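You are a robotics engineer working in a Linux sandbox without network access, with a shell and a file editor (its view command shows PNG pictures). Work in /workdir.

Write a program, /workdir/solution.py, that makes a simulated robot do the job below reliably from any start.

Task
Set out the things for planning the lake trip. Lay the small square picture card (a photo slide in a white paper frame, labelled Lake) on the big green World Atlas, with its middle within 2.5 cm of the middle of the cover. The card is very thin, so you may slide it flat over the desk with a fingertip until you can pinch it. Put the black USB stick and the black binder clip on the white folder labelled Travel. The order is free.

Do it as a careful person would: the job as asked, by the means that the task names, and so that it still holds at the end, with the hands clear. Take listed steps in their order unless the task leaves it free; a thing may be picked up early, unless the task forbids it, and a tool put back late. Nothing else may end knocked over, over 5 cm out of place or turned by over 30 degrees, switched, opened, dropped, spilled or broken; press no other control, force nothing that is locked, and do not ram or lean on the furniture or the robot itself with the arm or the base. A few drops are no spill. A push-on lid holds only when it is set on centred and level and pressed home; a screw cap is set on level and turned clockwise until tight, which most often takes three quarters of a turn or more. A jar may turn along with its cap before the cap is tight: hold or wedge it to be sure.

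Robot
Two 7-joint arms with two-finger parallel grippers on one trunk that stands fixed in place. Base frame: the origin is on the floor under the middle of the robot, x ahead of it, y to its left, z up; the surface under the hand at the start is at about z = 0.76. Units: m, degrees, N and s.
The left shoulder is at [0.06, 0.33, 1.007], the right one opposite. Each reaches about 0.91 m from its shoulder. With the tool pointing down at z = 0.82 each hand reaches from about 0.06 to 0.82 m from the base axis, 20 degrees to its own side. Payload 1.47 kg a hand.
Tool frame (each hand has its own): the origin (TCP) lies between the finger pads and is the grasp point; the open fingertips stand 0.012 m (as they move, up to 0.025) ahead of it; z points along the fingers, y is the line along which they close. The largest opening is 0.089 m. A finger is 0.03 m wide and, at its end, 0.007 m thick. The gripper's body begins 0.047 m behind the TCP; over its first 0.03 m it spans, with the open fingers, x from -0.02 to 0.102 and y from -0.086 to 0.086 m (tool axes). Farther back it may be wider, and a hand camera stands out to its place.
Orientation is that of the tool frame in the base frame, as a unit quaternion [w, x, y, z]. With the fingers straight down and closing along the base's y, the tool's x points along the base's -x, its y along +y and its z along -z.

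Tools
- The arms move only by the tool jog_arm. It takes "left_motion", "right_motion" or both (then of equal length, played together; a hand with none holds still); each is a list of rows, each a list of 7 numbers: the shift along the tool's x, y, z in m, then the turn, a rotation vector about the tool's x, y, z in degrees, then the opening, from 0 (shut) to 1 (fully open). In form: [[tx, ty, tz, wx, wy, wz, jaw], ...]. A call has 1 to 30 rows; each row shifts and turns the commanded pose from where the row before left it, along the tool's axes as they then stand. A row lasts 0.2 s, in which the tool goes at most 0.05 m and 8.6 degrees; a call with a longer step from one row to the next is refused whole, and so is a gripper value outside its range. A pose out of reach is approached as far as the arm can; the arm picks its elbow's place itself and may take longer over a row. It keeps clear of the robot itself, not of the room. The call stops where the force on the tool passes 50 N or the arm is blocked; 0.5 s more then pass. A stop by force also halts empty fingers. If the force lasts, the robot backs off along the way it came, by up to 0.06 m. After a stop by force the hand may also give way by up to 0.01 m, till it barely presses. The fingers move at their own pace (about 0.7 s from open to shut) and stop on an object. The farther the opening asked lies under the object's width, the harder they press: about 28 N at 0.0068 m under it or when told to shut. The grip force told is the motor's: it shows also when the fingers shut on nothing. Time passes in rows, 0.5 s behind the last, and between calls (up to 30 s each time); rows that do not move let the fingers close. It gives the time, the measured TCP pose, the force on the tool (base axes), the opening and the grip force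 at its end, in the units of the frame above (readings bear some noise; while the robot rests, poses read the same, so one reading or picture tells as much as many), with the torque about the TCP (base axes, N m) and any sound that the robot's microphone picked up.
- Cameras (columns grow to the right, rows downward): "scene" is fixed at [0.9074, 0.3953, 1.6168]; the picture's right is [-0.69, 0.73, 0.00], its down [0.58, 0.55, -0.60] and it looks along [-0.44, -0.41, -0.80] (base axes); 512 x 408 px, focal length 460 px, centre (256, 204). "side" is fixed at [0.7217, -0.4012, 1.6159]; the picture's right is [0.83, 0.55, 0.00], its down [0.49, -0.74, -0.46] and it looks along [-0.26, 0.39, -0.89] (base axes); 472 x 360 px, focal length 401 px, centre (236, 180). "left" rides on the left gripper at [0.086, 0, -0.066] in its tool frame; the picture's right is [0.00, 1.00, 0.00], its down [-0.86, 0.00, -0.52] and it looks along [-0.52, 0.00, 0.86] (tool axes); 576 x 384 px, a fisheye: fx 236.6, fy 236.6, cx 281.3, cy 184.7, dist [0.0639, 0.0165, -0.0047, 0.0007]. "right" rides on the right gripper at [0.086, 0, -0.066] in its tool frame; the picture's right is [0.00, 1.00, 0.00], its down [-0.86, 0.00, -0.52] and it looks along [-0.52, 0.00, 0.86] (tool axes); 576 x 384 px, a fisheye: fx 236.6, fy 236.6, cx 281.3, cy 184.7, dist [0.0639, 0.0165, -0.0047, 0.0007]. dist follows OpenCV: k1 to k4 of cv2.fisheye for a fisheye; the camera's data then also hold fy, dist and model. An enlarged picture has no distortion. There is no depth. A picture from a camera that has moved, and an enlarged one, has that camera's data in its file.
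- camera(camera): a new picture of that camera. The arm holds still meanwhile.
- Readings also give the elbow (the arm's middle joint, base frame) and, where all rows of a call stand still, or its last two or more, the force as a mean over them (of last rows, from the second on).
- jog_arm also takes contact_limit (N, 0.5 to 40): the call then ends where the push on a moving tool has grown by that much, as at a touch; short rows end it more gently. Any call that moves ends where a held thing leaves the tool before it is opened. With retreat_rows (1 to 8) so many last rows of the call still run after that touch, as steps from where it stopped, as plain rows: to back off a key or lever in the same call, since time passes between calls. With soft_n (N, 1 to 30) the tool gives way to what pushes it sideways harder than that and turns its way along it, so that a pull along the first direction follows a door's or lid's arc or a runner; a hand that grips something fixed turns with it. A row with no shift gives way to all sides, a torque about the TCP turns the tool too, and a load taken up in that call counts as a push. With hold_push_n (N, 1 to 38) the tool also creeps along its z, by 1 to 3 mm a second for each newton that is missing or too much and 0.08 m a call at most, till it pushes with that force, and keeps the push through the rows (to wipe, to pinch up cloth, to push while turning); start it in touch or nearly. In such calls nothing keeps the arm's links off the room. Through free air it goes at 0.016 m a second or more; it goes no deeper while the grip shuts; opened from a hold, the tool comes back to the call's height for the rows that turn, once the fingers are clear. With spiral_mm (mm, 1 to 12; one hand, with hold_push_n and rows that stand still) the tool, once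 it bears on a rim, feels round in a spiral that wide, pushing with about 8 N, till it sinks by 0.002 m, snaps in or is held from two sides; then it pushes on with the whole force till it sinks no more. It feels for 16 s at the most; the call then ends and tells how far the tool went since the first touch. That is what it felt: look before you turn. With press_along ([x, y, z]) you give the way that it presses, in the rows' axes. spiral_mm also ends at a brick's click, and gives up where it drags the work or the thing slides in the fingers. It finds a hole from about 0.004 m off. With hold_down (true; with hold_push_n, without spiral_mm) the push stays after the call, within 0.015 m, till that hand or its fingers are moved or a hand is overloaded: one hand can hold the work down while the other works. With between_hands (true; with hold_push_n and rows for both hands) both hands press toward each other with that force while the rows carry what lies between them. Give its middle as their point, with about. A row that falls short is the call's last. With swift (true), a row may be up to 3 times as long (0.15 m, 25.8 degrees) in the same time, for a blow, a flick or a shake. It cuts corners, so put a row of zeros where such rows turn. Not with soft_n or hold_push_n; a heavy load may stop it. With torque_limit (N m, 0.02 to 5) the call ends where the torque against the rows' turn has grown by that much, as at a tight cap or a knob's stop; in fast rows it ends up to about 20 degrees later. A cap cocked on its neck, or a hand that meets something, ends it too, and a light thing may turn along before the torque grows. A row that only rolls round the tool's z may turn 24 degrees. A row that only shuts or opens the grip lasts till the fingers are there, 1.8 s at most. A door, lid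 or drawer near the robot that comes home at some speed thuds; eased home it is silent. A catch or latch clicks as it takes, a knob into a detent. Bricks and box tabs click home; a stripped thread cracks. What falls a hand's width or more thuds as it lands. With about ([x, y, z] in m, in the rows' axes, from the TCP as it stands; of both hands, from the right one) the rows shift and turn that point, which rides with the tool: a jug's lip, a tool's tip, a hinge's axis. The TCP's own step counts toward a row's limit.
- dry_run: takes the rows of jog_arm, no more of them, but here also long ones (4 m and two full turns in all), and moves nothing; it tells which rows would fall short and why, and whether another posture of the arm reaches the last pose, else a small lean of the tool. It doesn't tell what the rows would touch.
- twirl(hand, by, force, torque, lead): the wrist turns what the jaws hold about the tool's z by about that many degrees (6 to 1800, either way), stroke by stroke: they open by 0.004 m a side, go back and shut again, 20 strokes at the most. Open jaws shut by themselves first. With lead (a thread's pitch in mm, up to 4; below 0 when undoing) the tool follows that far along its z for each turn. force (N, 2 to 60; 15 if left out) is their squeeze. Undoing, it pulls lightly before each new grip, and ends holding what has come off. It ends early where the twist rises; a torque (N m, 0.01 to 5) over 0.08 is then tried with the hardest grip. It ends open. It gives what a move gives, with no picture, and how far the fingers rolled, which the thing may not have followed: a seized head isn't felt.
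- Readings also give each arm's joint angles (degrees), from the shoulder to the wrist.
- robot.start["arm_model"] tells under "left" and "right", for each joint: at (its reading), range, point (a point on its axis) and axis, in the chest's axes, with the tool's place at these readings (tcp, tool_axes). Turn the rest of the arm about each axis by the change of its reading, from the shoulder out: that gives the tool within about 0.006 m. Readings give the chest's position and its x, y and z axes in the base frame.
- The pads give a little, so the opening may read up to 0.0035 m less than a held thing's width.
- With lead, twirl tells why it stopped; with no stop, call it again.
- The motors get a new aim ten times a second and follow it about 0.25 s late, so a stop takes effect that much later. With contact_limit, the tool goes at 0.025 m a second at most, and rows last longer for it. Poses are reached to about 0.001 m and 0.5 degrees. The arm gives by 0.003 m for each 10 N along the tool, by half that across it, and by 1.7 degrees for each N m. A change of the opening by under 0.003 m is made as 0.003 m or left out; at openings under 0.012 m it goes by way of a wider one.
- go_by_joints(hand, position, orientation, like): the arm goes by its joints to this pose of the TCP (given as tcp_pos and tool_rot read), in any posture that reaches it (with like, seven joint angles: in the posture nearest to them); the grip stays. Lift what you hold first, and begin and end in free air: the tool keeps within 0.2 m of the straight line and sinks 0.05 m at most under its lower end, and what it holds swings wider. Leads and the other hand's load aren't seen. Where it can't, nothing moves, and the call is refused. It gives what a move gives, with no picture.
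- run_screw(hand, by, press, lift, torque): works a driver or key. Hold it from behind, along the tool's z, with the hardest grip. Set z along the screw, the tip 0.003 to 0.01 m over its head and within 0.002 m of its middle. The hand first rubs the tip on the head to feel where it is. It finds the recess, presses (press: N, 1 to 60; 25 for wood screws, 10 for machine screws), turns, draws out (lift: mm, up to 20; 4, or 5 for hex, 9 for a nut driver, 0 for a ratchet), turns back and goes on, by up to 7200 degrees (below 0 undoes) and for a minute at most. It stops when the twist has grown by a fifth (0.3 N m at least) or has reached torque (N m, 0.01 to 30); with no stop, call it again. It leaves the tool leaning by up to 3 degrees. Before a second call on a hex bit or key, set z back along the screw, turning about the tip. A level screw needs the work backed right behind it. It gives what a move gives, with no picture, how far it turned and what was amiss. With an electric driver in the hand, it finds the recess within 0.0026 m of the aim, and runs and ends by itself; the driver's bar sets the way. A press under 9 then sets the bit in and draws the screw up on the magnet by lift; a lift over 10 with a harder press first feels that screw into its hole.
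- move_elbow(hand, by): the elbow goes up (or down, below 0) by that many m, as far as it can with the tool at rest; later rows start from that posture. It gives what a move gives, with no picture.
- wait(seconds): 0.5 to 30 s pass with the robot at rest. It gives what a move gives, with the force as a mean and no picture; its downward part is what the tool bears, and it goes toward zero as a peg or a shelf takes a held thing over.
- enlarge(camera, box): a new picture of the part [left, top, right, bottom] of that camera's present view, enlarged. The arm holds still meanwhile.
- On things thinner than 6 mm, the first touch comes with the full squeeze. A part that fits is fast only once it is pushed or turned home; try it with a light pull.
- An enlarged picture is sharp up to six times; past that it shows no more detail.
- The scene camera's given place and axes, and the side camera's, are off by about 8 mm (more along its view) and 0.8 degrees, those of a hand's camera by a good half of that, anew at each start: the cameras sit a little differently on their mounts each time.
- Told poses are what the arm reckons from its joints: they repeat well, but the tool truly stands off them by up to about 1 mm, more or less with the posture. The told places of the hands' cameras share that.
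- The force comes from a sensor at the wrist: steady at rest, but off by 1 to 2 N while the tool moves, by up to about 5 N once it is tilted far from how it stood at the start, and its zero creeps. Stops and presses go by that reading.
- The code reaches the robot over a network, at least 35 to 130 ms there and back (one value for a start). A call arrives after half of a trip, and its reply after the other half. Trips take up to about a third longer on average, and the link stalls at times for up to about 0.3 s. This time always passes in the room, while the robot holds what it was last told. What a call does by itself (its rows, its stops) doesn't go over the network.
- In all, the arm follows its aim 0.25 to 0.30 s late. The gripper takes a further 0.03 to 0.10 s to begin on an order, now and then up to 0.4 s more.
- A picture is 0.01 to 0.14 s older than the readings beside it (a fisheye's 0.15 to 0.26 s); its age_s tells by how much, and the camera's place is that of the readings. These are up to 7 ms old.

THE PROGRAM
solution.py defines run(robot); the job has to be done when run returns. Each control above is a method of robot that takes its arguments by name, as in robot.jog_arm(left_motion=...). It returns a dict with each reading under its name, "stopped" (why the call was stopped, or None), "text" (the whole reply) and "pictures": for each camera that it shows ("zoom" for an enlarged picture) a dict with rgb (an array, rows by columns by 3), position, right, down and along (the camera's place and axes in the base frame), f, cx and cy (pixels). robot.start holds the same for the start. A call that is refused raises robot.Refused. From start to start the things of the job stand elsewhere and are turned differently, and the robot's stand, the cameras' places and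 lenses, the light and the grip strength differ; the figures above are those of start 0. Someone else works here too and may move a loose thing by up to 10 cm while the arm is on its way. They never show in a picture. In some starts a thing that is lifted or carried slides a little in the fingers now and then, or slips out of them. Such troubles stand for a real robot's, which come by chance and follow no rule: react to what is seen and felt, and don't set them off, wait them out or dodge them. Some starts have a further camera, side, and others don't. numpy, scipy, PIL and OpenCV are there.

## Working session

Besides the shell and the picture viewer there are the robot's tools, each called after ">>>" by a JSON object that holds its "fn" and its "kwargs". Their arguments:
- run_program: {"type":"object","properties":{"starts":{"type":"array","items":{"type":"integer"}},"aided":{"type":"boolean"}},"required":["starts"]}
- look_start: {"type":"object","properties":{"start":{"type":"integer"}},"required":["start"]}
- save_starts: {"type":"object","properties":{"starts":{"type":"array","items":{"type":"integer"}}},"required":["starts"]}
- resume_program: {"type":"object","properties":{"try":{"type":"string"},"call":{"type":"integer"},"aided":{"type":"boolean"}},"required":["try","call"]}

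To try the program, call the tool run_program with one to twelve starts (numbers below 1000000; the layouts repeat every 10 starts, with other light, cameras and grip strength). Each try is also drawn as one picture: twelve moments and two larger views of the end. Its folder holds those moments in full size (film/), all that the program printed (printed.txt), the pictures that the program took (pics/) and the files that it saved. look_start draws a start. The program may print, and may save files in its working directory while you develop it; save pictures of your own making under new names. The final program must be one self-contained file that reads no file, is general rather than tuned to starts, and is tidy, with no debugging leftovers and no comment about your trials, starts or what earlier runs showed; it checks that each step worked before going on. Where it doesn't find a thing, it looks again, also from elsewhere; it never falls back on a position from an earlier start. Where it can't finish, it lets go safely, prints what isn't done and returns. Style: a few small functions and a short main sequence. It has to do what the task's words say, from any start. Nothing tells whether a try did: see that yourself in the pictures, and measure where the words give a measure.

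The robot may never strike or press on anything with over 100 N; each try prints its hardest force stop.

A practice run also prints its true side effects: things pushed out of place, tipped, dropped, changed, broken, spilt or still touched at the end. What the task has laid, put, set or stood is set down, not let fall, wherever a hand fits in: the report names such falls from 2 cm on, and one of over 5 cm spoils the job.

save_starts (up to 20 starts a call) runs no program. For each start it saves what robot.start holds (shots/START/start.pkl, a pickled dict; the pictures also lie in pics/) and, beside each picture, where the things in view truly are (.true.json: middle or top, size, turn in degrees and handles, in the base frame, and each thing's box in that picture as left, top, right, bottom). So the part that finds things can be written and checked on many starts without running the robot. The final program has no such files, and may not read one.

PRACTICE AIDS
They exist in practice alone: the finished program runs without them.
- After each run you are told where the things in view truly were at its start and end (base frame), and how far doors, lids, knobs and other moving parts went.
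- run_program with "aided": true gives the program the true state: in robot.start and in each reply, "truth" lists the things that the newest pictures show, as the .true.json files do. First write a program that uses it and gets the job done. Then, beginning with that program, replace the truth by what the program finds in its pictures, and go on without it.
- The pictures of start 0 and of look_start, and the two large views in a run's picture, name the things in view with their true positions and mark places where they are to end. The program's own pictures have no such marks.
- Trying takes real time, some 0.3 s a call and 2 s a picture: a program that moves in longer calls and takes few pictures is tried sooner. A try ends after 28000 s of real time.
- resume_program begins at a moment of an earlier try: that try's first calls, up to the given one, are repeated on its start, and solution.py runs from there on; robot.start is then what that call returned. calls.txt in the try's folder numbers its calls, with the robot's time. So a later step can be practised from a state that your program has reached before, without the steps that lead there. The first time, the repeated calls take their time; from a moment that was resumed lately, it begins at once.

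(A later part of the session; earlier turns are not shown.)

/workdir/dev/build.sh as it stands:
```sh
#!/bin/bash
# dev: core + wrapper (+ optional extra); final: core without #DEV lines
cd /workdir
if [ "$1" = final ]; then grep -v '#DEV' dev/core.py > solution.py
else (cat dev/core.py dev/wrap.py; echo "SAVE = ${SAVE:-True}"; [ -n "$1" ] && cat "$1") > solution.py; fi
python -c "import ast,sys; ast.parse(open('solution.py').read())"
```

>>> {"fn": "run_program", "kwargs": {"starts": [4,9], "aided": true}}

```text
start 4: the program ran to its end; ended at 252 s after 142 calls; force stops 0; side effects: none; picture: runs/024_start4/film.png
truly, at the start (base frame, m): photo slide middle [0.342, 0.011, 0.761], turned 32.0 degrees; book middle [0.42, -0.22, 0.777], turned -90.0 degrees; usb stick middle [0.62, -0.373, 0.764], turned -175.0 degrees; file folder middle [0.65, 0.202, 0.798], turned 58.0 degrees; binder clip middle [0.623, -0.282, 0.768], turned -156.0 degrees; lid middle [0.675, -0.07, 0.844], turned -90.0 degrees; stapled report middle [0.6, 0.22, 0.773], turned -70.0 degrees; file folder middle [0.61, 0.226, 0.781], turned 14.0 degrees; file folder middle [0.57, 0.25, 0.764], turned -30.0 degrees; lid middle [0.64, -0.13, 0.799], turned -90.0 degrees; stapled report middle [0.64, 0.22, 0.79], turned -30.0 degrees; monitor middle [0.8, -0.315, 0.975], turned -88.0 degrees; vitamin bottle middle [0.675, -0.07, 0.804], turned -90.0 degrees; letter middle [0.51, -0.545, 0.787], its own corners [[0.373, -0.468, 0.79], [0.401, -0.655, 0.77], [0.647, -0.622, 0.789], [0.618, -0.435, 0.766]], 100% lying open; stapled manual middle [0.525, -0.51, 0.763], turned -82.0 degrees; balm jar middle [0.64, -0.13, 0.781], turned -90.0 degrees
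truly, at the end (base frame, m): photo slide middle [0.342, 0.011, 0.761], turned 32.0 degrees; book middle [0.42, -0.22, 0.777], turned -90.0 degrees; usb stick middle [0.639, 0.241, 0.807], turned -158.0 degrees; file folder middle [0.65, 0.202, 0.798], turned 58.0 degrees; binder clip middle [0.662, 0.168, 0.811], turned -76.0 degrees; computer eject key middle [0.637, 0.58, 1.003], slid to -0.0 (shut 0.0, open 0.003); letter middle [0.51, -0.545, 0.787], its own corners [[0.373, -0.468, 0.79], [0.401, -0.655, 0.77], [0.647, -0.622, 0.789], [0.618, -0.435, 0.766]], 100% lying open; computer backup key middle [0.637, 0.595, 0.95], slid to -0.0 (shut 0.0, open 0.003); stapled manual middle [0.525, -0.51, 0.763], turned -82.0 degrees; keyboard middle [0.545, -0.625, 0.778], turned -52.0 degrees; computer power key middle [0.637, 0.67, 0.95], slid to -0.0 (shut 0.0, open 0.003); file folder middle [0.57, 0.25, 0.764], turned -30.0 degrees; disc tray middle [0.695, 0.63, 1.031], slid to 0.0 (shut 0.0, open 0.14); file folder middle [0.61, 0.226, 0.781], turned 14.0 degrees; stapled report middle [0.6, 0.22, 0.773], turned -70.0 degrees; monitor middle [0.8, -0.315, 0.975], turned -88.0 degrees
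truly, parts that move: computer eject key slides from 0 (shut) to 3 (open) mm: -0 at the start, -0 to -0 on the way, -0 at the end; computer backup key slides from 0 (shut) to 3 (open) mm: -0 at the start, -0 to -0 on the way, -0 at the end; computer power key slides from 0 (shut) to 3 (open) mm: -0 at the start, -0 to -0 on the way, -0 at the end; disc tray slides from 0 (shut) to 140 (open) mm: 0 at the start, 0 to 0 on the way, 0 at the end; keyboard enter key slides from 0 (shut) to 3 (open) mm: -0 at the start, -0 to -0 on the way, -0 at the end; keyboard print key slides from 0 (shut) to 3 (open) mm: -0 at the start, -0 to -0 on the way, -0 at the end; telephone talk key slides from 0 (shut) to 3 (open) mm: -0 at the start, -0 to -0 on the way, -0 at the end; telephone hash key slides from 0 (shut) to 3 (open) mm: -0 at the start, -0 to -0 on the way, -0 at the end
[150.5] True True
[248.8] True True

start 9: the program ran to its end; ended at 311 s after 175 calls; force stops 0; side effects: none; picture: runs/024_start9/film.png
truly, at the start (base frame, m): photo slide middle [0.553, -0.021, 0.761], turned -95.0 degrees; book middle [0.47, -0.22, 0.777], turned -90.0 degrees; usb stick middle [0.714, -0.338, 0.764], turned -78.0 degrees; file folder middle [0.7, 0.202, 0.798], turned 58.0 degrees; binder clip middle [0.67, -0.22, 0.768], turned -70.0 degrees; stapled report middle [0.65, 0.22, 0.773], turned -70.0 degrees; lid middle [0.725, -0.07, 0.844], turned -90.0 degrees; file folder middle [0.66, 0.226, 0.781], turned 14.0 degrees; file folder middle [0.62, 0.25, 0.764], turned -30.0 degrees; stapled report middle [0.69, 0.22, 0.79], turned -30.0 degrees; vitamin bottle middle [0.725, -0.07, 0.804], turned -90.0 degrees; lid middle [0.69, -0.13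, 0.799], turned -90.0 degrees; balm jar middle [0.69, -0.13, 0.781], turned -90.0 degrees; lid middle [0.82, -0.01, 0.879], turned -90.0 degrees; ink bottle middle [0.82, -0.01, 0.821], turned -90.0 degrees; monitor middle [0.85, -0.315, 0.975], turned -88.0 degrees
truly, at the end (base frame, m): photo slide middle [0.553, -0.021, 0.761], turned -95.0 degrees; book middle [0.47, -0.22, 0.777], turned -90.0 degrees; usb stick middle [0.701, 0.246, 0.807], turned 22.0 degrees; file folder middle [0.7, 0.202, 0.798], turned 58.0 degrees; binder clip middle [0.71, 0.168, 0.811], turned -75.0 degrees; letter middle [0.56, -0.545, 0.787], its own corners [[0.423, -0.468, 0.79], [0.451, -0.655, 0.77], [0.697, -0.622, 0.789], [0.668, -0.435, 0.766]], 100% lying open; computer eject key middle [0.687, 0.58, 1.003], slid to -0.0 (shut 0.0, open 0.003); stapled manual middle [0.575, -0.51, 0.763], turned -82.0 degrees; computer backup key middle [0.687, 0.595, 0.95], slid to -0.0 (shut 0.0, open 0.003); keyboard middle [0.595, -0.625, 0.778], turned -52.0 degrees; file folder middle [0.62, 0.25, 0.764], turned -30.0 degrees; computer power key middle [0.687, 0.67, 0.95], slid to -0.0 (shut 0.0, open 0.003); disc tray middle [0.745, 0.63, 1.031], slid to 0.0 (shut 0.0, open 0.14); file folder middle [0.66, 0.226, 0.781], turned 14.0 degrees; stapled report middle [0.65, 0.22, 0.773], turned -70.0 degrees; keyboard enter key middle [0.635, -0.672, 0.786], slid to -0.0 (shut 0.0, open 0.003)
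truly, parts that move: computer backup key slides from 0 (shut) to 3 (open) mm: -0 at the start, -0 to -0 on the way, -0 at the end; keyboard enter key slides from 0 (shut) to 3 (open) mm: -0 at the start, -0 to -0 on the way, -0 at the end; computer eject key slides from 0 (shut) to 3 (open) mm: -0 at the start, -0 to -0 on the way, -0 at the end; computer power key slides from 0 (shut) to 3 (open) mm: -0 at the start, -0 to -0 on the way, -0 at the end; disc tray slides from 0 (shut) to 140 (open) mm: 0 at the start, 0 to 0 on the way, 0 at the end; telephone talk key slides from 0 (shut) to 3 (open) mm: -0 at the start, -0 to -0 on the way, -0 at the end; telephone hash key slides from 0 (shut) to 3 (open) mm: -0 at the start, -0 to -0 on the way, -0 at the end; telephone zero key slides from 0 (shut) to 3 (open) mm: -0 at the start, -0 to -0 on the way, -0 at the end
[89.7] Trying again: stopped in row 14 (right hand): the held thing left the tool
[182.8] True True
[254.7] Trying again: stopped in row 9 (left hand): the held thing left the tool
[306.9] True True
```

```bash
cd /workdir; dev/build.sh final; diff dev/final_023.py solution.py; grep -cE "note\(|DEV|open\(|truth|pickle" solution.py; md5sum solution.py; cp solution.py dev/final_025.py
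```

```text
560c560
<     """Take a thing one step toward its place on the folder; True if it is seen to lie on the folder."""
---
>     """Take a thing one step toward its place on the folder; True if it is seen to lie there."""
562c562
<     if outside(FOLDER, desk.folder, spot.xy) < -0.045:
---
>     if np.linalg.norm(spot.xy - desk.folder.xy - offset) < 0.025:
0
d6f590bcc2c4ff894534e1063d6c5060  solution.py
```

>>> {"fn": "run_program", "kwargs": {"starts": [31480,42581,53682,64783,75884,86985,97086,108187,219288,320389], "aided": false}}

```text
start 31480: the program ran to its end; ended at 309 s after 170 calls; force stops 0; side effects: none; picture: runs/025_start31480/film.png
truly, at the start (base frame, m): photo slide middle [0.481, 0.04, 0.761], turned -89.0 degrees; book middle [0.47, -0.17, 0.777], turned -90.0 degrees; usb stick middle [0.66, -0.258, 0.764], turned -61.0 degrees; file folder middle [0.7, 0.252, 0.798], turned 58.0 degrees; binder clip middle [0.684, -0.181, 0.768], turned -128.0 degrees; stapled report middle [0.65, 0.27, 0.773], turned -70.0 degrees; lid middle [0.725, -0.02, 0.844], turned -90.0 degrees; file folder middle [0.66, 0.276, 0.781], turned 14.0 degrees; file folder middle [0.62, 0.3, 0.764], turned -30.0 degrees; stapled report middle [0.69, 0.27, 0.79], turned -30.0 degrees; lid middle [0.69, -0.08, 0.799], turned -90.0 degrees; vitamin bottle middle [0.725, -0.02, 0.804], turned -90.0 degrees; balm jar middle [0.69, -0.08, 0.781], turned -90.0 degrees; lid middle [0.82, 0.04, 0.879], turned -90.0 degrees; letter middle [0.56, -0.495, 0.787], its own corners [[0.423, -0.418, 0.79], [0.451, -0.605, 0.77], [0.697, -0.572, 0.789], [0.668, -0.385, 0.766]], 100% lying open; stapled manual middle [0.575, -0.46, 0.763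], turned -82.0 degrees
truly, at the end (base frame, m): photo slide middle [0.462, -0.169, 0.796], turned -129.0 degrees; book middle [0.47, -0.17, 0.777], turned -90.0 degrees; usb stick middle [0.699, 0.298, 0.807], turned 27.0 degrees; file folder middle [0.7, 0.252, 0.798], turned 58.0 degrees; binder clip middle [0.709, 0.22, 0.811], turned -70.0 degrees; letter middle [0.56, -0.495, 0.787], its own corners [[0.423, -0.418, 0.79], [0.451, -0.605, 0.77], [0.697, -0.572, 0.789], [0.668, -0.385, 0.766]], 100% lying open; stapled manual middle [0.575, -0.46, 0.763], turned -82.0 degrees; keyboard middle [0.595, -0.575, 0.778], turned -52.0 degrees; file folder middle [0.62, 0.3, 0.764], turned -30.0 degrees; file folder middle [0.66, 0.276, 0.781], turned 14.0 degrees; stapled report middle [0.65, 0.27, 0.773], turned -70.0 degrees; keyboard enter key middle [0.635, -0.622, 0.786], slid to -0.0 (shut 0.0, open 0.003); stapled report middle [0.69, 0.27, 0.79], turned -30.0 degrees; legal pad middle [0.52, -0.73, 0.763], turned 10.0 degrees; keyboard print key middle [0.701, -0.613, 0.786], slid to -0.0 (shut 0.0, open 0.003); monitor power key middle [0.811, -0.492, 0.863], slid to -0.0 (shut 0.0, open 0.003)
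truly, parts that move: computer backup key slides from 0 (shut) to 3 (open) mm: -0 at the start, -0 to -0 on the way, -0 at the end; keyboard enter key slides from 0 (shut) to 3 (open) mm: -0 at the start, -0 to -0 on the way, -0 at the end; keyboard print key slides from 0 (shut) to 3 (open) mm: -0 at the start, -0 to -0 on the way, -0 at the end; computer eject key slides from 0 (shut) to 3 (open) mm: -0 at the start, -0 to -0 on the way, -0 at the end; computer power key slides from 0 (shut) to 3 (open) mm: -0 at the start, -0 to -0 on the way, -0 at the end; disc tray slides from 0 (shut) to 140 (open) mm: 0 at the start, 0 to 0 on the way, 0 at the end; telephone talk key slides from 0 (shut) to 3 (open) mm: -0 at the start, -0 to -0 on the way, -0 at the end; telephone zero key slides from 0 (shut) to 3 (open) mm: -0 at the start, -0 to -0 on the way, -0 at the end
Done.

start 42581: the program ran to its end; ended at 368 s after 193 calls; force stops 0; side effects: none; picture: runs/025_start42581/film.png
truly, at the start (base frame, m): photo slide middle [0.34, 0.181, 0.761], turned -105.0 degrees; book middle [0.42, -0.17, 0.777], turned -90.0 degrees; usb stick middle [0.624, -0.292, 0.764], turned 82.0 degrees; file folder middle [0.65, 0.252, 0.798], turned 58.0 degrees; binder clip middle [0.616, -0.155, 0.768], turned -29.0 degrees; monitor middle [0.8, -0.265, 0.975], turned -88.0 degrees; lid middle [0.64, -0.08, 0.799], turned -90.0 degrees; stapled report middle [0.6, 0.27, 0.773], turned -70.0 degrees; file folder middle [0.57, 0.3, 0.764], turned -30.0 degrees; file folder middle [0.61, 0.276, 0.781], turned 14.0 degrees; balm jar middle [0.64, -0.08, 0.781], turned -90.0 degrees; stapled manual middle [0.525, -0.46, 0.763], turned -82.0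 degrees; monitor power key middle [0.761, -0.492, 0.863], slid to -0.0 (shut 0.0, open 0.003); stapled report middle [0.64, 0.27, 0.79], turned -30.0 degrees; letter middle [0.51, -0.495, 0.787], its own corners [[0.373, -0.418, 0.79], [0.401, -0.605, 0.77], [0.647, -0.572, 0.789], [0.618, -0.385, 0.766]], 100% lying open; lid middle [0.675, -0.02, 0.844], turned -90.0 degrees
truly, at the end (base frame, m): photo slide middle [0.419, -0.17, 0.796], turned -160.0 degrees; book middle [0.42, -0.17, 0.777], turned -90.0 degrees; usb stick middle [0.654, 0.298, 0.807], turned 26.0 degrees; file folder middle [0.65, 0.252, 0.798], turned 58.0 degrees; binder clip middle [0.661, 0.22, 0.811], turned -71.0 degrees; letter middle [0.51, -0.495, 0.787], its own corners [[0.373, -0.418, 0.79], [0.401, -0.605, 0.77], [0.647, -0.572, 0.789], [0.618, -0.385, 0.766]], 100% lying open; stapled manual middle [0.525, -0.46, 0.763], turned -82.0 degrees; computer eject key middle [0.637, 0.63, 1.003], slid to -0.0 (shut 0.0, open 0.003); keyboard middle [0.545, -0.575, 0.778], turned -52.0 degrees; computer backup key middle [0.637, 0.645, 0.95], slid to -0.0 (shut 0.0, open 0.003); file folder middle [0.57, 0.3, 0.764], turned -30.0 degrees; file folder middle [0.61, 0.276, 0.781], turned 14.0 degrees; stapled report middle [0.6, 0.27, 0.773], turned -70.0 degrees; keyboard enter key middle [0.585, -0.622, 0.786], slid to -0.0 (shut 0.0, open 0.003); stapled report middle [0.64, 0.27, 0.79], turned -30.0 degrees; computer power key middle [0.637, 0.72, 0.95], slid to -0.0 (shut 0.0, open 0.003)
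truly, parts that move: monitor power key slides from 0 (shut) to 3 (open) mm: -0 at the start, -0 to -0 on the way, -0 at the end; computer eject key slides from 0 (shut) to 3 (open) mm: -0 at the start, -0 to -0 on the way, -0 at the end; computer backup key slides from 0 (shut) to 3 (open) mm: -0 at the start, -0 to -0 on the way, -0 at the end; keyboard enter key slides from 0 (shut) to 3 (open) mm: -0 at the start, -0 to -0 on the way, -0 at the end; computer power key slides from 0 (shut) to 3 (open) mm: -0 at the start, -0 to -0 on the way, -0 at the end; disc tray slides from 0 (shut) to 140 (open) mm: 0 at the start, 0 to 0 on the way, 0 at the end; keyboard print key slides from 0 (shut) to 3 (open) mm: -0 at the start, -0 to -0 on the way, -0 at the end; telephone talk key slides from 0 (shut) to 3 (open) mm: -0 at the start, -0 to -0 on the way, -0 at the end
Done.

start 53682: the program ran to its end; ended at 377 s after 211 calls; force stops 0; side effects: none; picture: runs/025_start53682/film.png
truly, at the start (base frame, m): photo slide middle [0.496, 0.021, 0.761], turned 60.0 degrees; book middle [0.42, -0.22, 0.777], turned -90.0 degrees; usb stick middle [0.617, -0.356, 0.764], turned 153.0 degrees; file folder middle [0.65, 0.202, 0.798], turned 58.0 degrees; binder clip middle [0.608, -0.253, 0.768], turned -23.0 degrees; lid middle [0.64, -0.13, 0.799], turned -90.0 degrees; balm jar middle [0.64, -0.13, 0.781], turned -90.0 degrees; lid middle [0.675, -0.07, 0.844], turned -90.0 degrees; monitor middle [0.8, -0.315, 0.975], turned -88.0 degrees; vitamin bottle middle [0.675, -0.07, 0.804], turned -90.0 degrees; stapled report middle [0.6, 0.22, 0.773], turned -70.0 degrees; stapled manual middle [0.525, -0.51, 0.763], turned -82.0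 degrees; file folder middle [0.61, 0.226, 0.781], turned 14.0 degrees; letter middle [0.51, -0.545, 0.787], its own corners [[0.373, -0.468, 0.79], [0.401, -0.655, 0.77], [0.647, -0.622, 0.789], [0.618, -0.435, 0.766]], 100% lying open; file folder middle [0.57, 0.25, 0.764], turned -30.0 degrees; stapled report middle [0.64, 0.22, 0.79], turned -30.0 degrees
truly, at the end (base frame, m): photo slide middle [0.424, -0.218, 0.796], turned -1.0 degrees; book middle [0.42, -0.22, 0.777], turned -90.0 degrees; usb stick middle [0.64, 0.241, 0.807], turned -160.0 degrees; file folder middle [0.65, 0.202, 0.798], turned 58.0 degrees; binder clip middle [0.66, 0.169, 0.811], turned -76.0 degrees; computer eject key middle [0.637, 0.58, 1.003], slid to -0.0 (shut 0.0, open 0.003); letter middle [0.51, -0.545, 0.787], its own corners [[0.373, -0.468, 0.79], [0.401, -0.655, 0.77], [0.647, -0.622, 0.789], [0.618, -0.435, 0.766]], 100% lying open; computer backup key middle [0.637, 0.595, 0.95], slid to -0.0 (shut 0.0, open 0.003); stapled manual middle [0.525, -0.51, 0.763], turned -82.0 degrees; keyboard middle [0.545, -0.625, 0.778], turned -52.0 degrees; computer power key middle [0.637, 0.67, 0.95], slid to -0.0 (shut 0.0, open 0.003); file folder middle [0.57, 0.25, 0.764], turned -30.0 degrees; disc tray middle [0.695, 0.63, 1.031], slid to 0.0 (shut 0.0, open 0.14); file folder middle [0.61, 0.226, 0.781], turned 14.0 degrees; stapled report middle [0.6, 0.22, 0.773], turned -70.0 degrees; stapled report middle [0.64, 0.22, 0.79], turned -30.0 degrees
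truly, parts that move: computer eject key slides from 0 (shut) to 3 (open) mm: -0 at the start, -0 to -0 on the way, -0 at the end; computer backup key slides from 0 (shut) to 3 (open) mm: -0 at the start, -0 to -0 on the way, -0 at the end; computer power key slides from 0 (shut) to 3 (open) mm: -0 at the start, -0 to -0 on the way, -0 at the end; disc tray slides from 0 (shut) to 140 (open) mm: 0 at the start, 0 to 0 on the way, 0 at the end; keyboard enter key slides from 0 (shut) to 3 (open) mm: -0 at the start, -0 to -0 on the way, -0 at the end; keyboard print key slides from 0 (shut) to 3 (open) mm: -0 at the start, -0 to -0 on the way, -0 at the end; telephone talk key slides from 0 (shut) to 3 (open) mm: -0 at the start, -0 to -0 on the way, -0 at the end; telephone hash key slides from 0 (shut) to 3 (open) mm: -0 at the start, -0 to -0 on the way, -0 at the end
Trying again: the USB stick is no longer under the hand
Trying again: stopped in row 4 (left hand): the held thing left the tool
Trying again: stopped in row 15 (left hand): the held thing left the tool
Trying again: stopped in row 12 (right hand): the held thing left the tool
Done.

start 64783: the program ran to its end; ended at 322 s after 189 calls; force stops 0; side effects: none; picture: runs/025_start64783/film.png
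truly, at the start (base frame, m): photo slide middle [0.48, 0.011, 0.761], turned -13.0 degrees; book middle [0.47, -0.22, 0.777], turned -90.0 degrees; usb stick middle [0.668, -0.306, 0.764], turned 67.0 degrees; file folder middle [0.7, 0.202, 0.798], turned 58.0 degrees; binder clip middle [0.672, -0.205, 0.768], turned -32.0 degrees; stapled report middle [0.65, 0.22, 0.773], turned -70.0 degrees; file folder middle [0.66, 0.226, 0.781], turned 14.0 degrees; file folder middle [0.62, 0.25, 0.764], turned -30.0 degrees; stapled report middle [0.69, 0.22, 0.79], turned -30.0 degrees; lid middle [0.725, -0.07, 0.844], turned -90.0 degrees; stapled manual middle [0.575, -0.51, 0.763], turned -82.0 degrees; letter middle [0.56, -0.545, 0.787], its own corners [[0.423, -0.468, 0.79], [0.451, -0.655, 0.77], [0.697, -0.622, 0.789], [0.668, -0.435, 0.766]], 100% lying open; lid middle [0.69, -0.13, 0.799], turned -90.0 degrees; vitamin bottle middle [0.725, -0.07, 0.804], turned -90.0 degrees; balm jar middle [0.69, -0.13, 0.781], turned -90.0 degrees; lid middle [0.82, -0.01, 0.879], turned -90.0 degrees
truly, at the end (base frame, m): photo slide middle [0.474, -0.227, 0.796], turned -70.0 degrees; book middle [0.47, -0.22, 0.777], turned -90.0 degrees; usb stick middle [0.702, 0.249, 0.807], turned 22.0 degrees; file folder middle [0.7, 0.202, 0.798], turned 58.0 degrees; binder clip middle [0.709, 0.171, 0.811], turned -74.0 degrees; letter middle [0.56, -0.545, 0.787], its own corners [[0.423, -0.468, 0.79], [0.451, -0.655, 0.77], [0.697, -0.622, 0.789], [0.668, -0.435, 0.766]], 100% lying open; stapled manual middle [0.575, -0.51, 0.763], turned -82.0 degrees; computer backup key middle [0.687, 0.595, 0.95], slid to -0.0 (shut 0.0, open 0.003); keyboard middle [0.595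, -0.625, 0.778], turned -52.0 degrees; file folder middle [0.62, 0.25, 0.764], turned -30.0 degrees; computer power key middle [0.687, 0.67, 0.95], slid to -0.0 (shut 0.0, open 0.003); file folder middle [0.66, 0.226, 0.781], turned 14.0 degrees; stapled report middle [0.65, 0.22, 0.773], turned -70.0 degrees; keyboard enter key middle [0.635, -0.672, 0.786], slid to -0.0 (shut 0.0, open 0.003); stapled report middle [0.69, 0.22, 0.79], turned -30.0 degrees; monitor middle [0.85, -0.315, 0.975], turned -88.0 degrees
truly, parts that move: computer backup key slides from 0 (shut) to 3 (open) mm: -0 at the start, -0 to -0 on the way, -0 at the end; keyboard enter key slides from 0 (shut) to 3 (open) mm: -0 at the start, -0 to -0 on the way, -0 at the end; computer eject key slides from 0 (shut) to 3 (open) mm: -0 at the start, -0 to -0 on the way, -0 at the end; computer power key slides from 0 (shut) to 3 (open) mm: -0 at the start, -0 to -0 on the way, -0 at the end; disc tray slides from 0 (shut) to 140 (open) mm: 0 at the start, 0 to 0 on the way, 0 at the end; telephone talk key slides from 0 (shut) to 3 (open) mm: -0 at the start, -0 to -0 on the way, -0 at the end; telephone hash key slides from 0 (shut) to 3 (open) mm: -0 at the start, -0 to -0 on the way, -0 at the end; telephone zero key slides from 0 (shut) to 3 (open) mm: -0 at the start, -0 to -0 on the way, -0 at the end
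Trying again: stopped in row 5 (left hand): the held thing left the tool
Done.

start 75884: the program ran to its end; ended at 332 s after 186 calls; force stops 0; side effects: none; picture: runs/025_start75884/film.png
truly, at the start (base frame, m): photo slide middle [0.342, 0.011, 0.761], turned 32.0 degrees; book middle [0.42, -0.22, 0.777], turned -90.0 degrees; usb stick middle [0.62, -0.373, 0.764], turned -175.0 degrees; file folder middle [0.65, 0.202, 0.798], turned 58.0 degrees; binder clip middle [0.623, -0.282, 0.768], turned -156.0 degrees; letter middle [0.51, -0.545, 0.787], its own corners [[0.373, -0.468, 0.79], [0.401, -0.655, 0.77], [0.647, -0.622, 0.789], [0.618, -0.435, 0.766]], 100% lying open; stapled manual middle [0.525, -0.51, 0.763], turned -82.0 degrees; monitor middle [0.8, -0.315, 0.975], turned -88.0 degrees; lid middle [0.675, -0.07, 0.844], turned -90.0 degrees; keyboard middle [0.545, -0.625, 0.778], turned -52.0 degrees; stapled report middle [0.6, 0.22, 0.773], turned -70.0 degrees; file folder middle [0.61, 0.226, 0.781], turned 14.0 degrees; lid middle [0.64, -0.13, 0.799], turned -90.0 degrees; file folder middle [0.57, 0.25, 0.764], turned -30.0 degrees; stapled report middle [0.64, 0.22, 0.79], turned -30.0 degrees; vitamin bottle middle [0.675, -0.07, 0.804], turned -90.0 degrees
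truly, at the end (base frame, m): photo slide middle [0.416, -0.221, 0.796], turned -27.0 degrees; book middle [0.42, -0.22, 0.777], turned -90.0 degrees; usb stick middle [0.639, 0.242, 0.807], turned -159.0 degrees; file folder middle [0.65, 0.202, 0.798], turned 58.0 degrees; binder clip middle [0.658, 0.168, 0.811], turned -76.0 degrees; letter middle [0.51, -0.545, 0.787], its own corners [[0.373, -0.468, 0.79], [0.401, -0.655, 0.77], [0.647, -0.622, 0.789], [0.618, -0.435, 0.766]], 100% lying open; stapled manual middle [0.525, -0.51, 0.763], turned -82.0 degrees; keyboard middle [0.545, -0.625, 0.778], turned -52.0 degrees; file folder middle [0.57, 0.25, 0.764], turned -30.0 degrees; file folder middle [0.61, 0.226, 0.781], turned 14.0 degrees; stapled report middle [0.6, 0.22, 0.773], turned -70.0 degrees; stapled report middle [0.64, 0.22, 0.79], turned -30.0 degrees; monitor middle [0.8, -0.315, 0.975], turned -88.0 degrees; keyboard enter key middle [0.586, -0.672, 0.786], slid to -0.0 (shut 0.0, open 0.003); keyboard print key middle [0.651, -0.663, 0.786], slid to -0.0 (shut 0.0, open 0.003); lid middle [0.64, -0.13, 0.799], turned -90.0 degrees
truly, parts that move: computer eject key slides from 0 (shut) to 3 (open) mm: -0 at the start, -0 to -0 on the way, -0 at the end; computer backup key slides from 0 (shut) to 3 (open) mm: -0 at the start, -0 to -0 on the way, -0 at the end; computer power key slides from 0 (shut) to 3 (open) mm: -0 at the start, -0 to -0 on the way, -0 at the end; disc tray slides from 0 (shut) to 140 (open) mm: 0 at the start, 0 to 0 on the way, 0 at the end; keyboard enter key slides from 0 (shut) to 3 (open) mm: -0 at the start, -0 to -0 on the way, -0 at the end; keyboard print key slides from 0 (shut) to 3 (open) mm: -0 at the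 start, -0 to -0 on the way, -0 at the end; telephone talk key slides from 0 (shut) to 3 (open) mm: -0 at the start, -0 to -0 on the way, -0 at the end; telephone hash key slides from 0 (shut) to 3 (open) mm: -0 at the start, -0 to -0 on the way, -0 at the end
Trying again: the USB stick is not in the grip
Done.

start 86985: the program ran to its end; ended at 313 s after 172 calls; force stops 0; side effects: none; picture: runs/025_start86985/film.png
truly, at the start (base frame, m): photo slide middle [0.455, 0.007, 0.761], turned 42.0 degrees; book middle [0.42, -0.22, 0.777], turned -90.0 degrees; usb stick middle [0.63, -0.354, 0.764], turned 107.0 degrees; file folder middle [0.65, 0.202, 0.798], turned 58.0 degrees; binder clip middle [0.62, -0.22, 0.768], turned -70.0 degrees; letter middle [0.51, -0.545, 0.787], its own corners [[0.373, -0.468, 0.79], [0.401, -0.655, 0.77], [0.647, -0.622, 0.789], [0.618, -0.435, 0.766]], 100% lying open; stapled manual middle [0.525, -0.51, 0.763], turned -82.0 degrees; stapled report middle [0.6, 0.22, 0.773], turned -70.0 degrees; file folder middle [0.61, 0.226, 0.781], turned 14.0 degrees; file folder middle [0.57, 0.25, 0.764], turned -30.0 degrees; stapled report middle [0.64, 0.22, 0.79], turned -30.0 degrees; keyboard middle [0.545, -0.625, 0.778], turned -52.0 degrees; monitor middle [0.8, -0.315, 0.975], turned -88.0 degrees; lid middle [0.675, -0.07, 0.844], turned -90.0 degrees; lid middle [0.64, -0.13, 0.799], turned -90.0 degrees; balm jar middle [0.64, -0.13, 0.781], turned -90.0 degrees
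truly, at the end (base frame, m): photo slide middle [0.424, -0.219, 0.796], turned -18.0 degrees; book middle [0.42, -0.22, 0.777], turned -90.0 degrees; usb stick middle [0.638, 0.244, 0.807], turned -158.0 degrees; file folder middle [0.65, 0.202, 0.798], turned 58.0 degrees; binder clip middle [0.661, 0.169, 0.811], turned -76.0 degrees; computer eject key middle [0.637, 0.58, 1.003], slid to -0.0 (shut 0.0, open 0.003); letter middle [0.51, -0.545, 0.787], its own corners [[0.373, -0.468, 0.79], [0.401, -0.655, 0.77], [0.647, -0.622, 0.789], [0.618, -0.435, 0.766]], 100% lying open; computer backup key middle [0.637, 0.595, 0.95], slid to -0.0 (shut 0.0, open 0.003); stapled manual middle [0.525, -0.51, 0.763], turned -82.0 degrees; computer power key middle [0.637, 0.67, 0.95], slid to -0.0 (shut 0.0, open 0.003); keyboard middle [0.545, -0.625, 0.778], turned -52.0 degrees; file folder middle [0.57, 0.25, 0.764], turned -30.0 degrees; disc tray middle [0.695, 0.63, 1.031], slid to 0.0 (shut 0.0, open 0.14); file folder middle [0.61, 0.226, 0.781], turned 14.0 degrees; stapled report middle [0.6, 0.22, 0.773], turned -70.0 degrees; stapled report middle [0.64, 0.22, 0.79], turned -30.0 degrees
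truly, parts that move: computer eject key slides from 0 (shut) to 3 (open) mm: -0 at the start, -0 to -0 on the way, -0 at the end; computer backup key slides from 0 (shut) to 3 (open) mm: -0 at the start, -0 to -0 on the way, -0 at the end; computer power key slides from 0 (shut) to 3 (open) mm: -0 at the start, -0 to -0 on the way, -0 at the end; monitor power key slides from 0 (shut) to 3 (open) mm: -0 at the start, -0 to -0 on the way, -0 at the end; keyboard enter key slides from 0 (shut) to 3 (open) mm: -0 at the start, -0 to -0 on the way, -0 at the end; disc tray slides from 0 (shut) to 140 (open) mm: 0 at the start, 0 to 0 on the way, 0 at the end; keyboard print key slides from 0 (shut) to 3 (open) mm: -0 at the start, -0 to -0 on the way, -0 at the end; telephone talk key slides from 0 (shut) to 3 (open) mm: -0 at the start, -0 to -0 on the way, -0 at the end
Done.

start 97086: the program ran to its end; ended at 308 s after 174 calls; force stops 0; side effects: none; picture: runs/025_start97086/film.png
truly, at the start (base frame, m): photo slide middle [0.496, 0.108, 0.761], turned -125.0 degrees; book middle [0.47, -0.12, 0.777], turned -90.0 degrees; usb stick middle [0.694, -0.144, 0.764], turned -53.0 degrees; file folder middle [0.7, 0.302, 0.798], turned 58.0 degrees; binder clip middle [0.656, 0.07, 0.768], turned -77.0 degrees; file folder middle [0.62, 0.35, 0.764], turned -30.0 degrees; stapled report middle [0.65, 0.32, 0.773], turned -70.0 degrees; file folder middle [0.66, 0.326, 0.781], turned 14.0 degrees; stapled report middle [0.69, 0.32, 0.79], turned -30.0 degrees; lid middle [0.69, -0.03, 0.799], turned -90.0 degrees; lid middle [0.725, 0.03, 0.844], turned -90.0 degrees; balm jar middle [0.69, -0.03, 0.781], turned -90.0 degrees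; monitor middle [0.85, -0.215, 0.975], turned -88.0 degrees; vitamin bottle middle [0.725, 0.03, 0.804], turned -90.0 degrees; lid middle [0.82, 0.09, 0.879], turned -90.0 degrees; stapled manual middle [0.575, -0.41, 0.763], turned -82.0 degrees
truly, at the end (base frame, m): photo slide middle [0.472, -0.117, 0.796], turned 175.0 degrees; book middle [0.47, -0.12, 0.777], turned -90.0 degrees; usb stick middle [0.701, 0.347, 0.807], turned 31.0 degrees; file folder middle [0.7, 0.302, 0.798], turned 58.0 degrees; binder clip middle [0.706, 0.27, 0.811], turned -66.0 degrees; letter middle [0.56, -0.445, 0.787], its own corners [[0.423, -0.368, 0.79], [0.451, -0.555, 0.77], [0.697, -0.522, 0.789], [0.668, -0.335, 0.766]], 100% lying open; stapled manual middle [0.575, -0.41, 0.763], turned -82.0 degrees; keyboard middle [0.595, -0.525, 0.778], turned -52.0 degrees; file folder middle [0.62, 0.35, 0.764], turned -30.0 degrees; file folder middle [0.66, 0.326, 0.781], turned 14.0 degrees; stapled report middle [0.65, 0.32, 0.773], turned -70.0 degrees; keyboard enter key middle [0.635, -0.572, 0.786], slid to -0.0 (shut 0.0, open 0.003); stapled report middle [0.69, 0.32, 0.79], turned -30.0 degrees; legal pad middle [0.52, -0.68, 0.763], turned 10.0 degrees; computer backup key middle [0.687, 0.695, 0.95], slid to -0.0 (shut 0.0, open 0.003); keyboard print key middle [0.701, -0.563, 0.786], slid to -0.0 (shut 0.0, open 0.003)
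truly, parts that move: computer eject key slides from 0 (shut) to 3 (open) mm: -0 at the start, -0 to -0 on the way, -0 at the end; computer backup key slides from 0 (shut) to 3 (open) mm: -0 at the start, -0 to -0 on the way, -0 at the end; keyboard enter key slides from 0 (shut) to 3 (open) mm: -0 at the start, -0 to -0 on the way, -0 at the end; keyboard print key slides from 0 (shut) to 3 (open) mm: -0 at the start, -0 to -0 on the way, -0 at the end; telephone talk key slides from 0 (shut) to 3 (open) mm: -0 at the start, -0 to -0 on the way, -0 at the end; telephone erase key slides from 0 (shut) to 3 (open) mm: -0 at the start, -0 to -0 on the way, -0 at the end; keyboard tray slides from 0 (shut) to 280 (open) mm: 0 at the start, 0 to 0 on the way, 0 at the end; telephone hash key slides from 0 (shut) to 3 (open) mm: -0 at the start, -0 to -0 on the way, -0 at the end
Trying again: the USB stick is not in the grip
Done.

start 108187: the program ran to its end; ended at 337 s after 191 calls; force stops 0; side effects: none; picture: runs/025_start108187/film.png
truly, at the start (base frame, m): photo slide middle [0.608, 0.008, 0.761], turned -6.0 degrees; book middle [0.47, -0.22, 0.777], turned -90.0 degrees; usb stick middle [0.709, -0.266, 0.764], turned 78.0 degrees; file folder middle [0.7, 0.202, 0.798], turned 58.0 degrees; binder clip middle [0.672, -0.193, 0.768], turned -124.0 degrees; stapled manual middle [0.575, -0.51, 0.763], turned -82.0 degrees; letter middle [0.56, -0.545, 0.787], its own corners [[0.423, -0.468, 0.79], [0.451, -0.655, 0.77], [0.697, -0.622, 0.789], [0.668, -0.435, 0.766]], 100% lying open; lid middle [0.69, -0.13, 0.799], turned -90.0 degrees; monitor middle [0.85, -0.315, 0.975], turned -88.0 degrees; balm jar middle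 [0.69, -0.13, 0.781], turned -90.0 degrees; lid middle [0.725, -0.07, 0.844], turned -90.0 degrees; keyboard middle [0.595, -0.625, 0.778], turned -52.0 degrees; file folder middle [0.62, 0.25, 0.764], turned -30.0 degrees; vitamin bottle middle [0.725, -0.07, 0.804], turned -90.0 degrees; stapled report middle [0.65, 0.22, 0.773], turned -70.0 degrees; file folder middle [0.66, 0.226, 0.781], turned 14.0 degrees
truly, at the end (base frame, m): photo slide middle [0.474, -0.224, 0.796], turned -67.0 degrees; book middle [0.47, -0.22, 0.777], turned -90.0 degrees; usb stick middle [0.687, 0.242, 0.807], turned -158.0 degrees; file folder middle [0.7, 0.202, 0.798], turned 58.0 degrees; binder clip middle [0.708, 0.168, 0.811], turned -74.0 degrees; letter middle [0.56, -0.545, 0.787], its own corners [[0.423, -0.468, 0.79], [0.451, -0.655, 0.77], [0.697, -0.622, 0.789], [0.668, -0.435, 0.766]], 100% lying open; computer eject key middle [0.687, 0.58, 1.003], slid to -0.0 (shut 0.0, open 0.003); stapled manual middle [0.575, -0.51, 0.763], turned -82.0 degrees; computer backup key middle [0.687, 0.595, 0.95], slid to -0.0 (shut 0.0, open 0.003); keyboard middle [0.595, -0.625, 0.778], turned -52.0 degrees; file folder middle [0.62, 0.25, 0.764], turned -30.0 degrees; computer power key middle [0.687, 0.67, 0.95], slid to -0.0 (shut 0.0, open 0.003); disc tray middle [0.745, 0.63, 1.031], slid to 0.0 (shut 0.0, open 0.14); file folder middle [0.66, 0.226, 0.781], turned 14.0 degrees; stapled report middle [0.65, 0.22, 0.773], turned -70.0 degrees; keyboard enter key middle [0.635, -0.672, 0.786], slid to -0.0 (shut 0.0, open 0.003)
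truly, parts that move: computer eject key slides from 0 (shut) to 3 (open) mm: -0 at the start, -0 to -0 on the way, -0 at the end; computer backup key slides from 0 (shut) to 3 (open) mm: -0 at the start, -0 to -0 on the way, -0 at the end; computer power key slides from 0 (shut) to 3 (open) mm: -0 at the start, -0 to -0 on the way, -0 at the end; disc tray slides from 0 (shut) to 140 (open) mm: 0 at the start, 0 to 0 on the way, 0 at the end; keyboard enter key slides from 0 (shut) to 3 (open) mm: -0 at the start, -0 to -0 on the way, -0 at the end; telephone talk key slides from 0 (shut) to 3 (open) mm: -0 at the start, -0 to -0 on the way, -0 at the end; telephone hash key slides from 0 (shut) to 3 (open) mm: -0 at the start, -0 to -0 on the way, -0 at the end; telephone zero key slides from 0 (shut) to 3 (open) mm: -0 at the start, -0 to -0 on the way, -0 at the end
Trying again: stopped in row 12 (right hand): the held thing left the tool
Done.

start 219288: the program ran to its end; ended at 309 s after 175 calls; force stops 0; side effects: none; picture: runs/025_start219288/film.png
truly, at the start (base frame, m): photo slide middle [0.402, 0.008, 0.761], turned -153.0 degrees; book middle [0.47, -0.22, 0.777], turned -90.0 degrees; usb stick middle [0.713, -0.347, 0.764], turned -78.0 degrees; file folder middle [0.7, 0.202, 0.798], turned 58.0 degrees; binder clip middle [0.67, -0.22, 0.768], turned -70.0 degrees; stapled report middle [0.65, 0.22, 0.773], turned -70.0 degrees; file folder middle [0.62, 0.25, 0.764], turned -30.0 degrees; file folder middle [0.66, 0.226, 0.781], turned 14.0 degrees; stapled report middle [0.69, 0.22, 0.79], turned -30.0 degrees; lid middle [0.725, -0.07, 0.844], turned -90.0 degrees; vitamin bottle middle [0.725, -0.07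, 0.804], turned -90.0 degrees; lid middle [0.69, -0.13, 0.799], turned -90.0 degrees; balm jar middle [0.69, -0.13, 0.781], turned -90.0 degrees; lid middle [0.82, -0.01, 0.879], turned -90.0 degrees; ink bottle middle [0.82, -0.01, 0.821], turned -90.0 degrees; letter middle [0.56, -0.545, 0.787], its own corners [[0.423, -0.468, 0.79], [0.451, -0.655, 0.77], [0.697, -0.622, 0.789], [0.668, -0.435, 0.766]], 100% lying open
truly, at the end (base frame, m): photo slide middle [0.468, -0.217, 0.796], turned 147.0 degrees; book middle [0.47, -0.22, 0.777], turned -90.0 degrees; usb stick middle [0.699, 0.248, 0.807], turned 22.0 degrees; file folder middle [0.7, 0.202, 0.798], turned 58.0 degrees; binder clip middle [0.709, 0.17, 0.811], turned -75.0 degrees; letter middle [0.56, -0.545, 0.787], its own corners [[0.423, -0.468, 0.79], [0.451, -0.655, 0.77], [0.697, -0.622, 0.789], [0.668, -0.435, 0.766]], 100% lying open; stapled manual middle [0.575, -0.51, 0.763], turned -82.0 degrees; computer backup key middle [0.687, 0.595, 0.95], slid to -0.0 (shut 0.0, open 0.003); keyboard middle [0.595, -0.625, 0.778], turned -52.0 degrees; file folder middle [0.62, 0.25, 0.764], turned -30.0 degrees; computer power key middle [0.687, 0.67, 0.95], slid to -0.0 (shut 0.0, open 0.003); file folder middle [0.66, 0.226, 0.781], turned 14.0 degrees; stapled report middle [0.65, 0.22, 0.773], turned -70.0 degrees; keyboard enter key middle [0.635, -0.672, 0.786], slid to -0.0 (shut 0.0, open 0.003); stapled report middle [0.69, 0.22, 0.79], turned -30.0 degrees; monitor middle [0.85, -0.315, 0.975], turned -88.0 degrees
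truly, parts that move: computer eject key slides from 0 (shut) to 3 (open) mm: -0 at the start, -0 to -0 on the way, -0 at the end; computer backup key slides from 0 (shut) to 3 (open) mm: -0 at the start, -0 to -0 on the way, -0 at the end; computer power key slides from 0 (shut) to 3 (open) mm: -0 at the start, -0 to -0 on the way, -0 at the end; keyboard enter key slides from 0 (shut) to 3 (open) mm: -0 at the start, -0 to -0 on the way, -0 at the end; disc tray slides from 0 (shut) to 140 (open) mm: 0 at the start, 0 to 0 on the way, 0 at the end; keyboard print key slides from 0 (shut) to 3 (open) mm: -0 at the start, -0 to -0 on the way, -0 at the end; telephone talk key slides from 0 (shut) to 3 (open) mm: -0 at the start, -0 to -0 on the way, -0 at the end; telephone hash key slides from 0 (shut) to 3 (open) mm: -0 at the start, -0 to -0 on the way, -0 at the end
Done.

start 320389: the program ran to its end; ended at 356 s after 205 calls; force stops 0; side effects: none; picture: runs/025_start320389/film.png
truly, at the start (base frame, m): photo slide middle [0.553, -0.021, 0.761], turned -95.0 degrees; book middle [0.47, -0.22, 0.777], turned -90.0 degrees; usb stick middle [0.714, -0.338, 0.764], turned -78.0 degrees; file folder middle [0.7, 0.202, 0.798], turned 58.0 degrees; binder clip middle [0.67, -0.22, 0.768], turned -70.0 degrees; stapled report middle [0.65, 0.22, 0.773], turned -70.0 degrees; file folder middle [0.66, 0.226, 0.781], turned 14.0 degrees; lid middle [0.725, -0.07, 0.844], turned -90.0 degrees; file folder middle [0.62, 0.25, 0.764], turned -30.0 degrees; stapled report middle [0.69, 0.22, 0.79], turned -30.0 degrees; lid middle [0.69, -0.13, 0.799], turned -90.0 degrees; vitamin bottle middle [0.725, -0.07, 0.804], turned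 -90.0 degrees; balm jar middle [0.69, -0.13, 0.781], turned -90.0 degrees; stapled manual middle [0.575, -0.51, 0.763], turned -82.0 degrees; monitor middle [0.85, -0.315, 0.975], turned -88.0 degrees; letter middle [0.56, -0.545, 0.787], its own corners [[0.423, -0.468, 0.79], [0.451, -0.655, 0.77], [0.697, -0.622, 0.789], [0.668, -0.435, 0.766]], 100% lying open
truly, at the end (base frame, m): photo slide middle [0.469, -0.22, 0.796], turned -128.0 degrees; book middle [0.47, -0.22, 0.777], turned -90.0 degrees; usb stick middle [0.701, 0.246, 0.807], turned 22.0 degrees; file folder middle [0.7, 0.202, 0.798], turned 58.0 degrees; binder clip middle [0.71, 0.167, 0.811], turned -75.0 degrees; letter middle [0.56, -0.545, 0.787], its own corners [[0.423, -0.468, 0.79], [0.451, -0.655, 0.77], [0.697, -0.622, 0.789], [0.668, -0.435, 0.766]], 100% lying open; stapled manual middle [0.575, -0.51, 0.763], turned -82.0 degrees; computer backup key middle [0.687, 0.595, 0.95], slid to -0.0 (shut 0.0, open 0.003); keyboard middle [0.595, -0.625, 0.778], turned -52.0 degrees; file folder middle [0.62, 0.25, 0.764], turned -30.0 degrees; computer power key middle [0.687, 0.67, 0.95], slid to -0.0 (shut 0.0, open 0.003); file folder middle [0.66, 0.226, 0.781], turned 14.0 degrees; stapled report middle [0.65, 0.22, 0.773], turned -70.0 degrees; keyboard enter key middle [0.635, -0.672, 0.786], slid to -0.0 (shut 0.0, open 0.003); stapled report middle [0.69, 0.22, 0.79], turned -30.0 degrees; monitor middle [0.85, -0.315, 0.975], turned -88.0 degrees
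truly, parts that move: computer eject key slides from 0 (shut) to 3 (open) mm: -0 at the start, -0 to -0 on the way, -0 at the end; computer backup key slides from 0 (shut) to 3 (open) mm: -0 at the start, -0 to -0 on the way, -0 at the end; computer power key slides from 0 (shut) to 3 (open) mm: -0 at the start, -0 to -0 on the way, -0 at the end; keyboard enter key slides from 0 (shut) to 3 (open) mm: -0 at the start, -0 to -0 on the way, -0 at the end; disc tray slides from 0 (shut) to 140 (open) mm: 0 at the start, 0 to 0 on the way, 0 at the end; telephone talk key slides from 0 (shut) to 3 (open) mm: -0 at the start, -0 to -0 on the way, -0 at the end; telephone hash key slides from 0 (shut) to 3 (open) mm: -0 at the start, -0 to -0 on the way, -0 at the end; telephone zero key slides from 0 (shut) to 3 (open) mm: -0 at the start, -0 to -0 on the way, -0 at the end
Trying again: the Lake slide is no longer under the hand
Done.
```

```bash
cd /workdir && md5sum solution.py dev/final_025.py && wc -l solution.py && ls runs | grep '^025' && for d in runs/025_*; do echo "== $d"; tail -n 12 $d/printed.txt; done
```

```text
d6f590bcc2c4ff894534e1063d6c5060  solution.py
d6f590bcc2c4ff894534e1063d6c5060  dev/final_025.py
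721 solution.py
025_start108187
025_start219288
025_start31480
025_start320389
025_start42581
025_start53682
025_start64783
025_start75884
025_start86985
025_start97086
== runs/025_start108187
Trying again: stopped in row 12 (right hand): the held thing left the tool
Done.
== runs/025_start219288
Done.
== runs/025_start31480
Done.
== runs/025_start320389
Trying again: the Lake slide is no longer under the hand
Done.
== runs/025_start42581
Done.
== runs/025_start53682
Trying again: the USB stick is no longer under the hand
Trying again: stopped in row 4 (left hand): the held thing left the tool
Trying again: stopped in row 15 (left hand): the held thing left the tool
Trying again: stopped in row 12 (right hand): the held thing left the tool
Done.
== runs/025_start64783
Trying again: stopped in row 5 (left hand): the held thing left the tool
Done.
== runs/025_start75884
Trying again: the USB stick is not in the grip
Done.
== runs/025_start86985
Done.
== runs/025_start97086
Trying again: the USB stick is not in the grip
Done.
```

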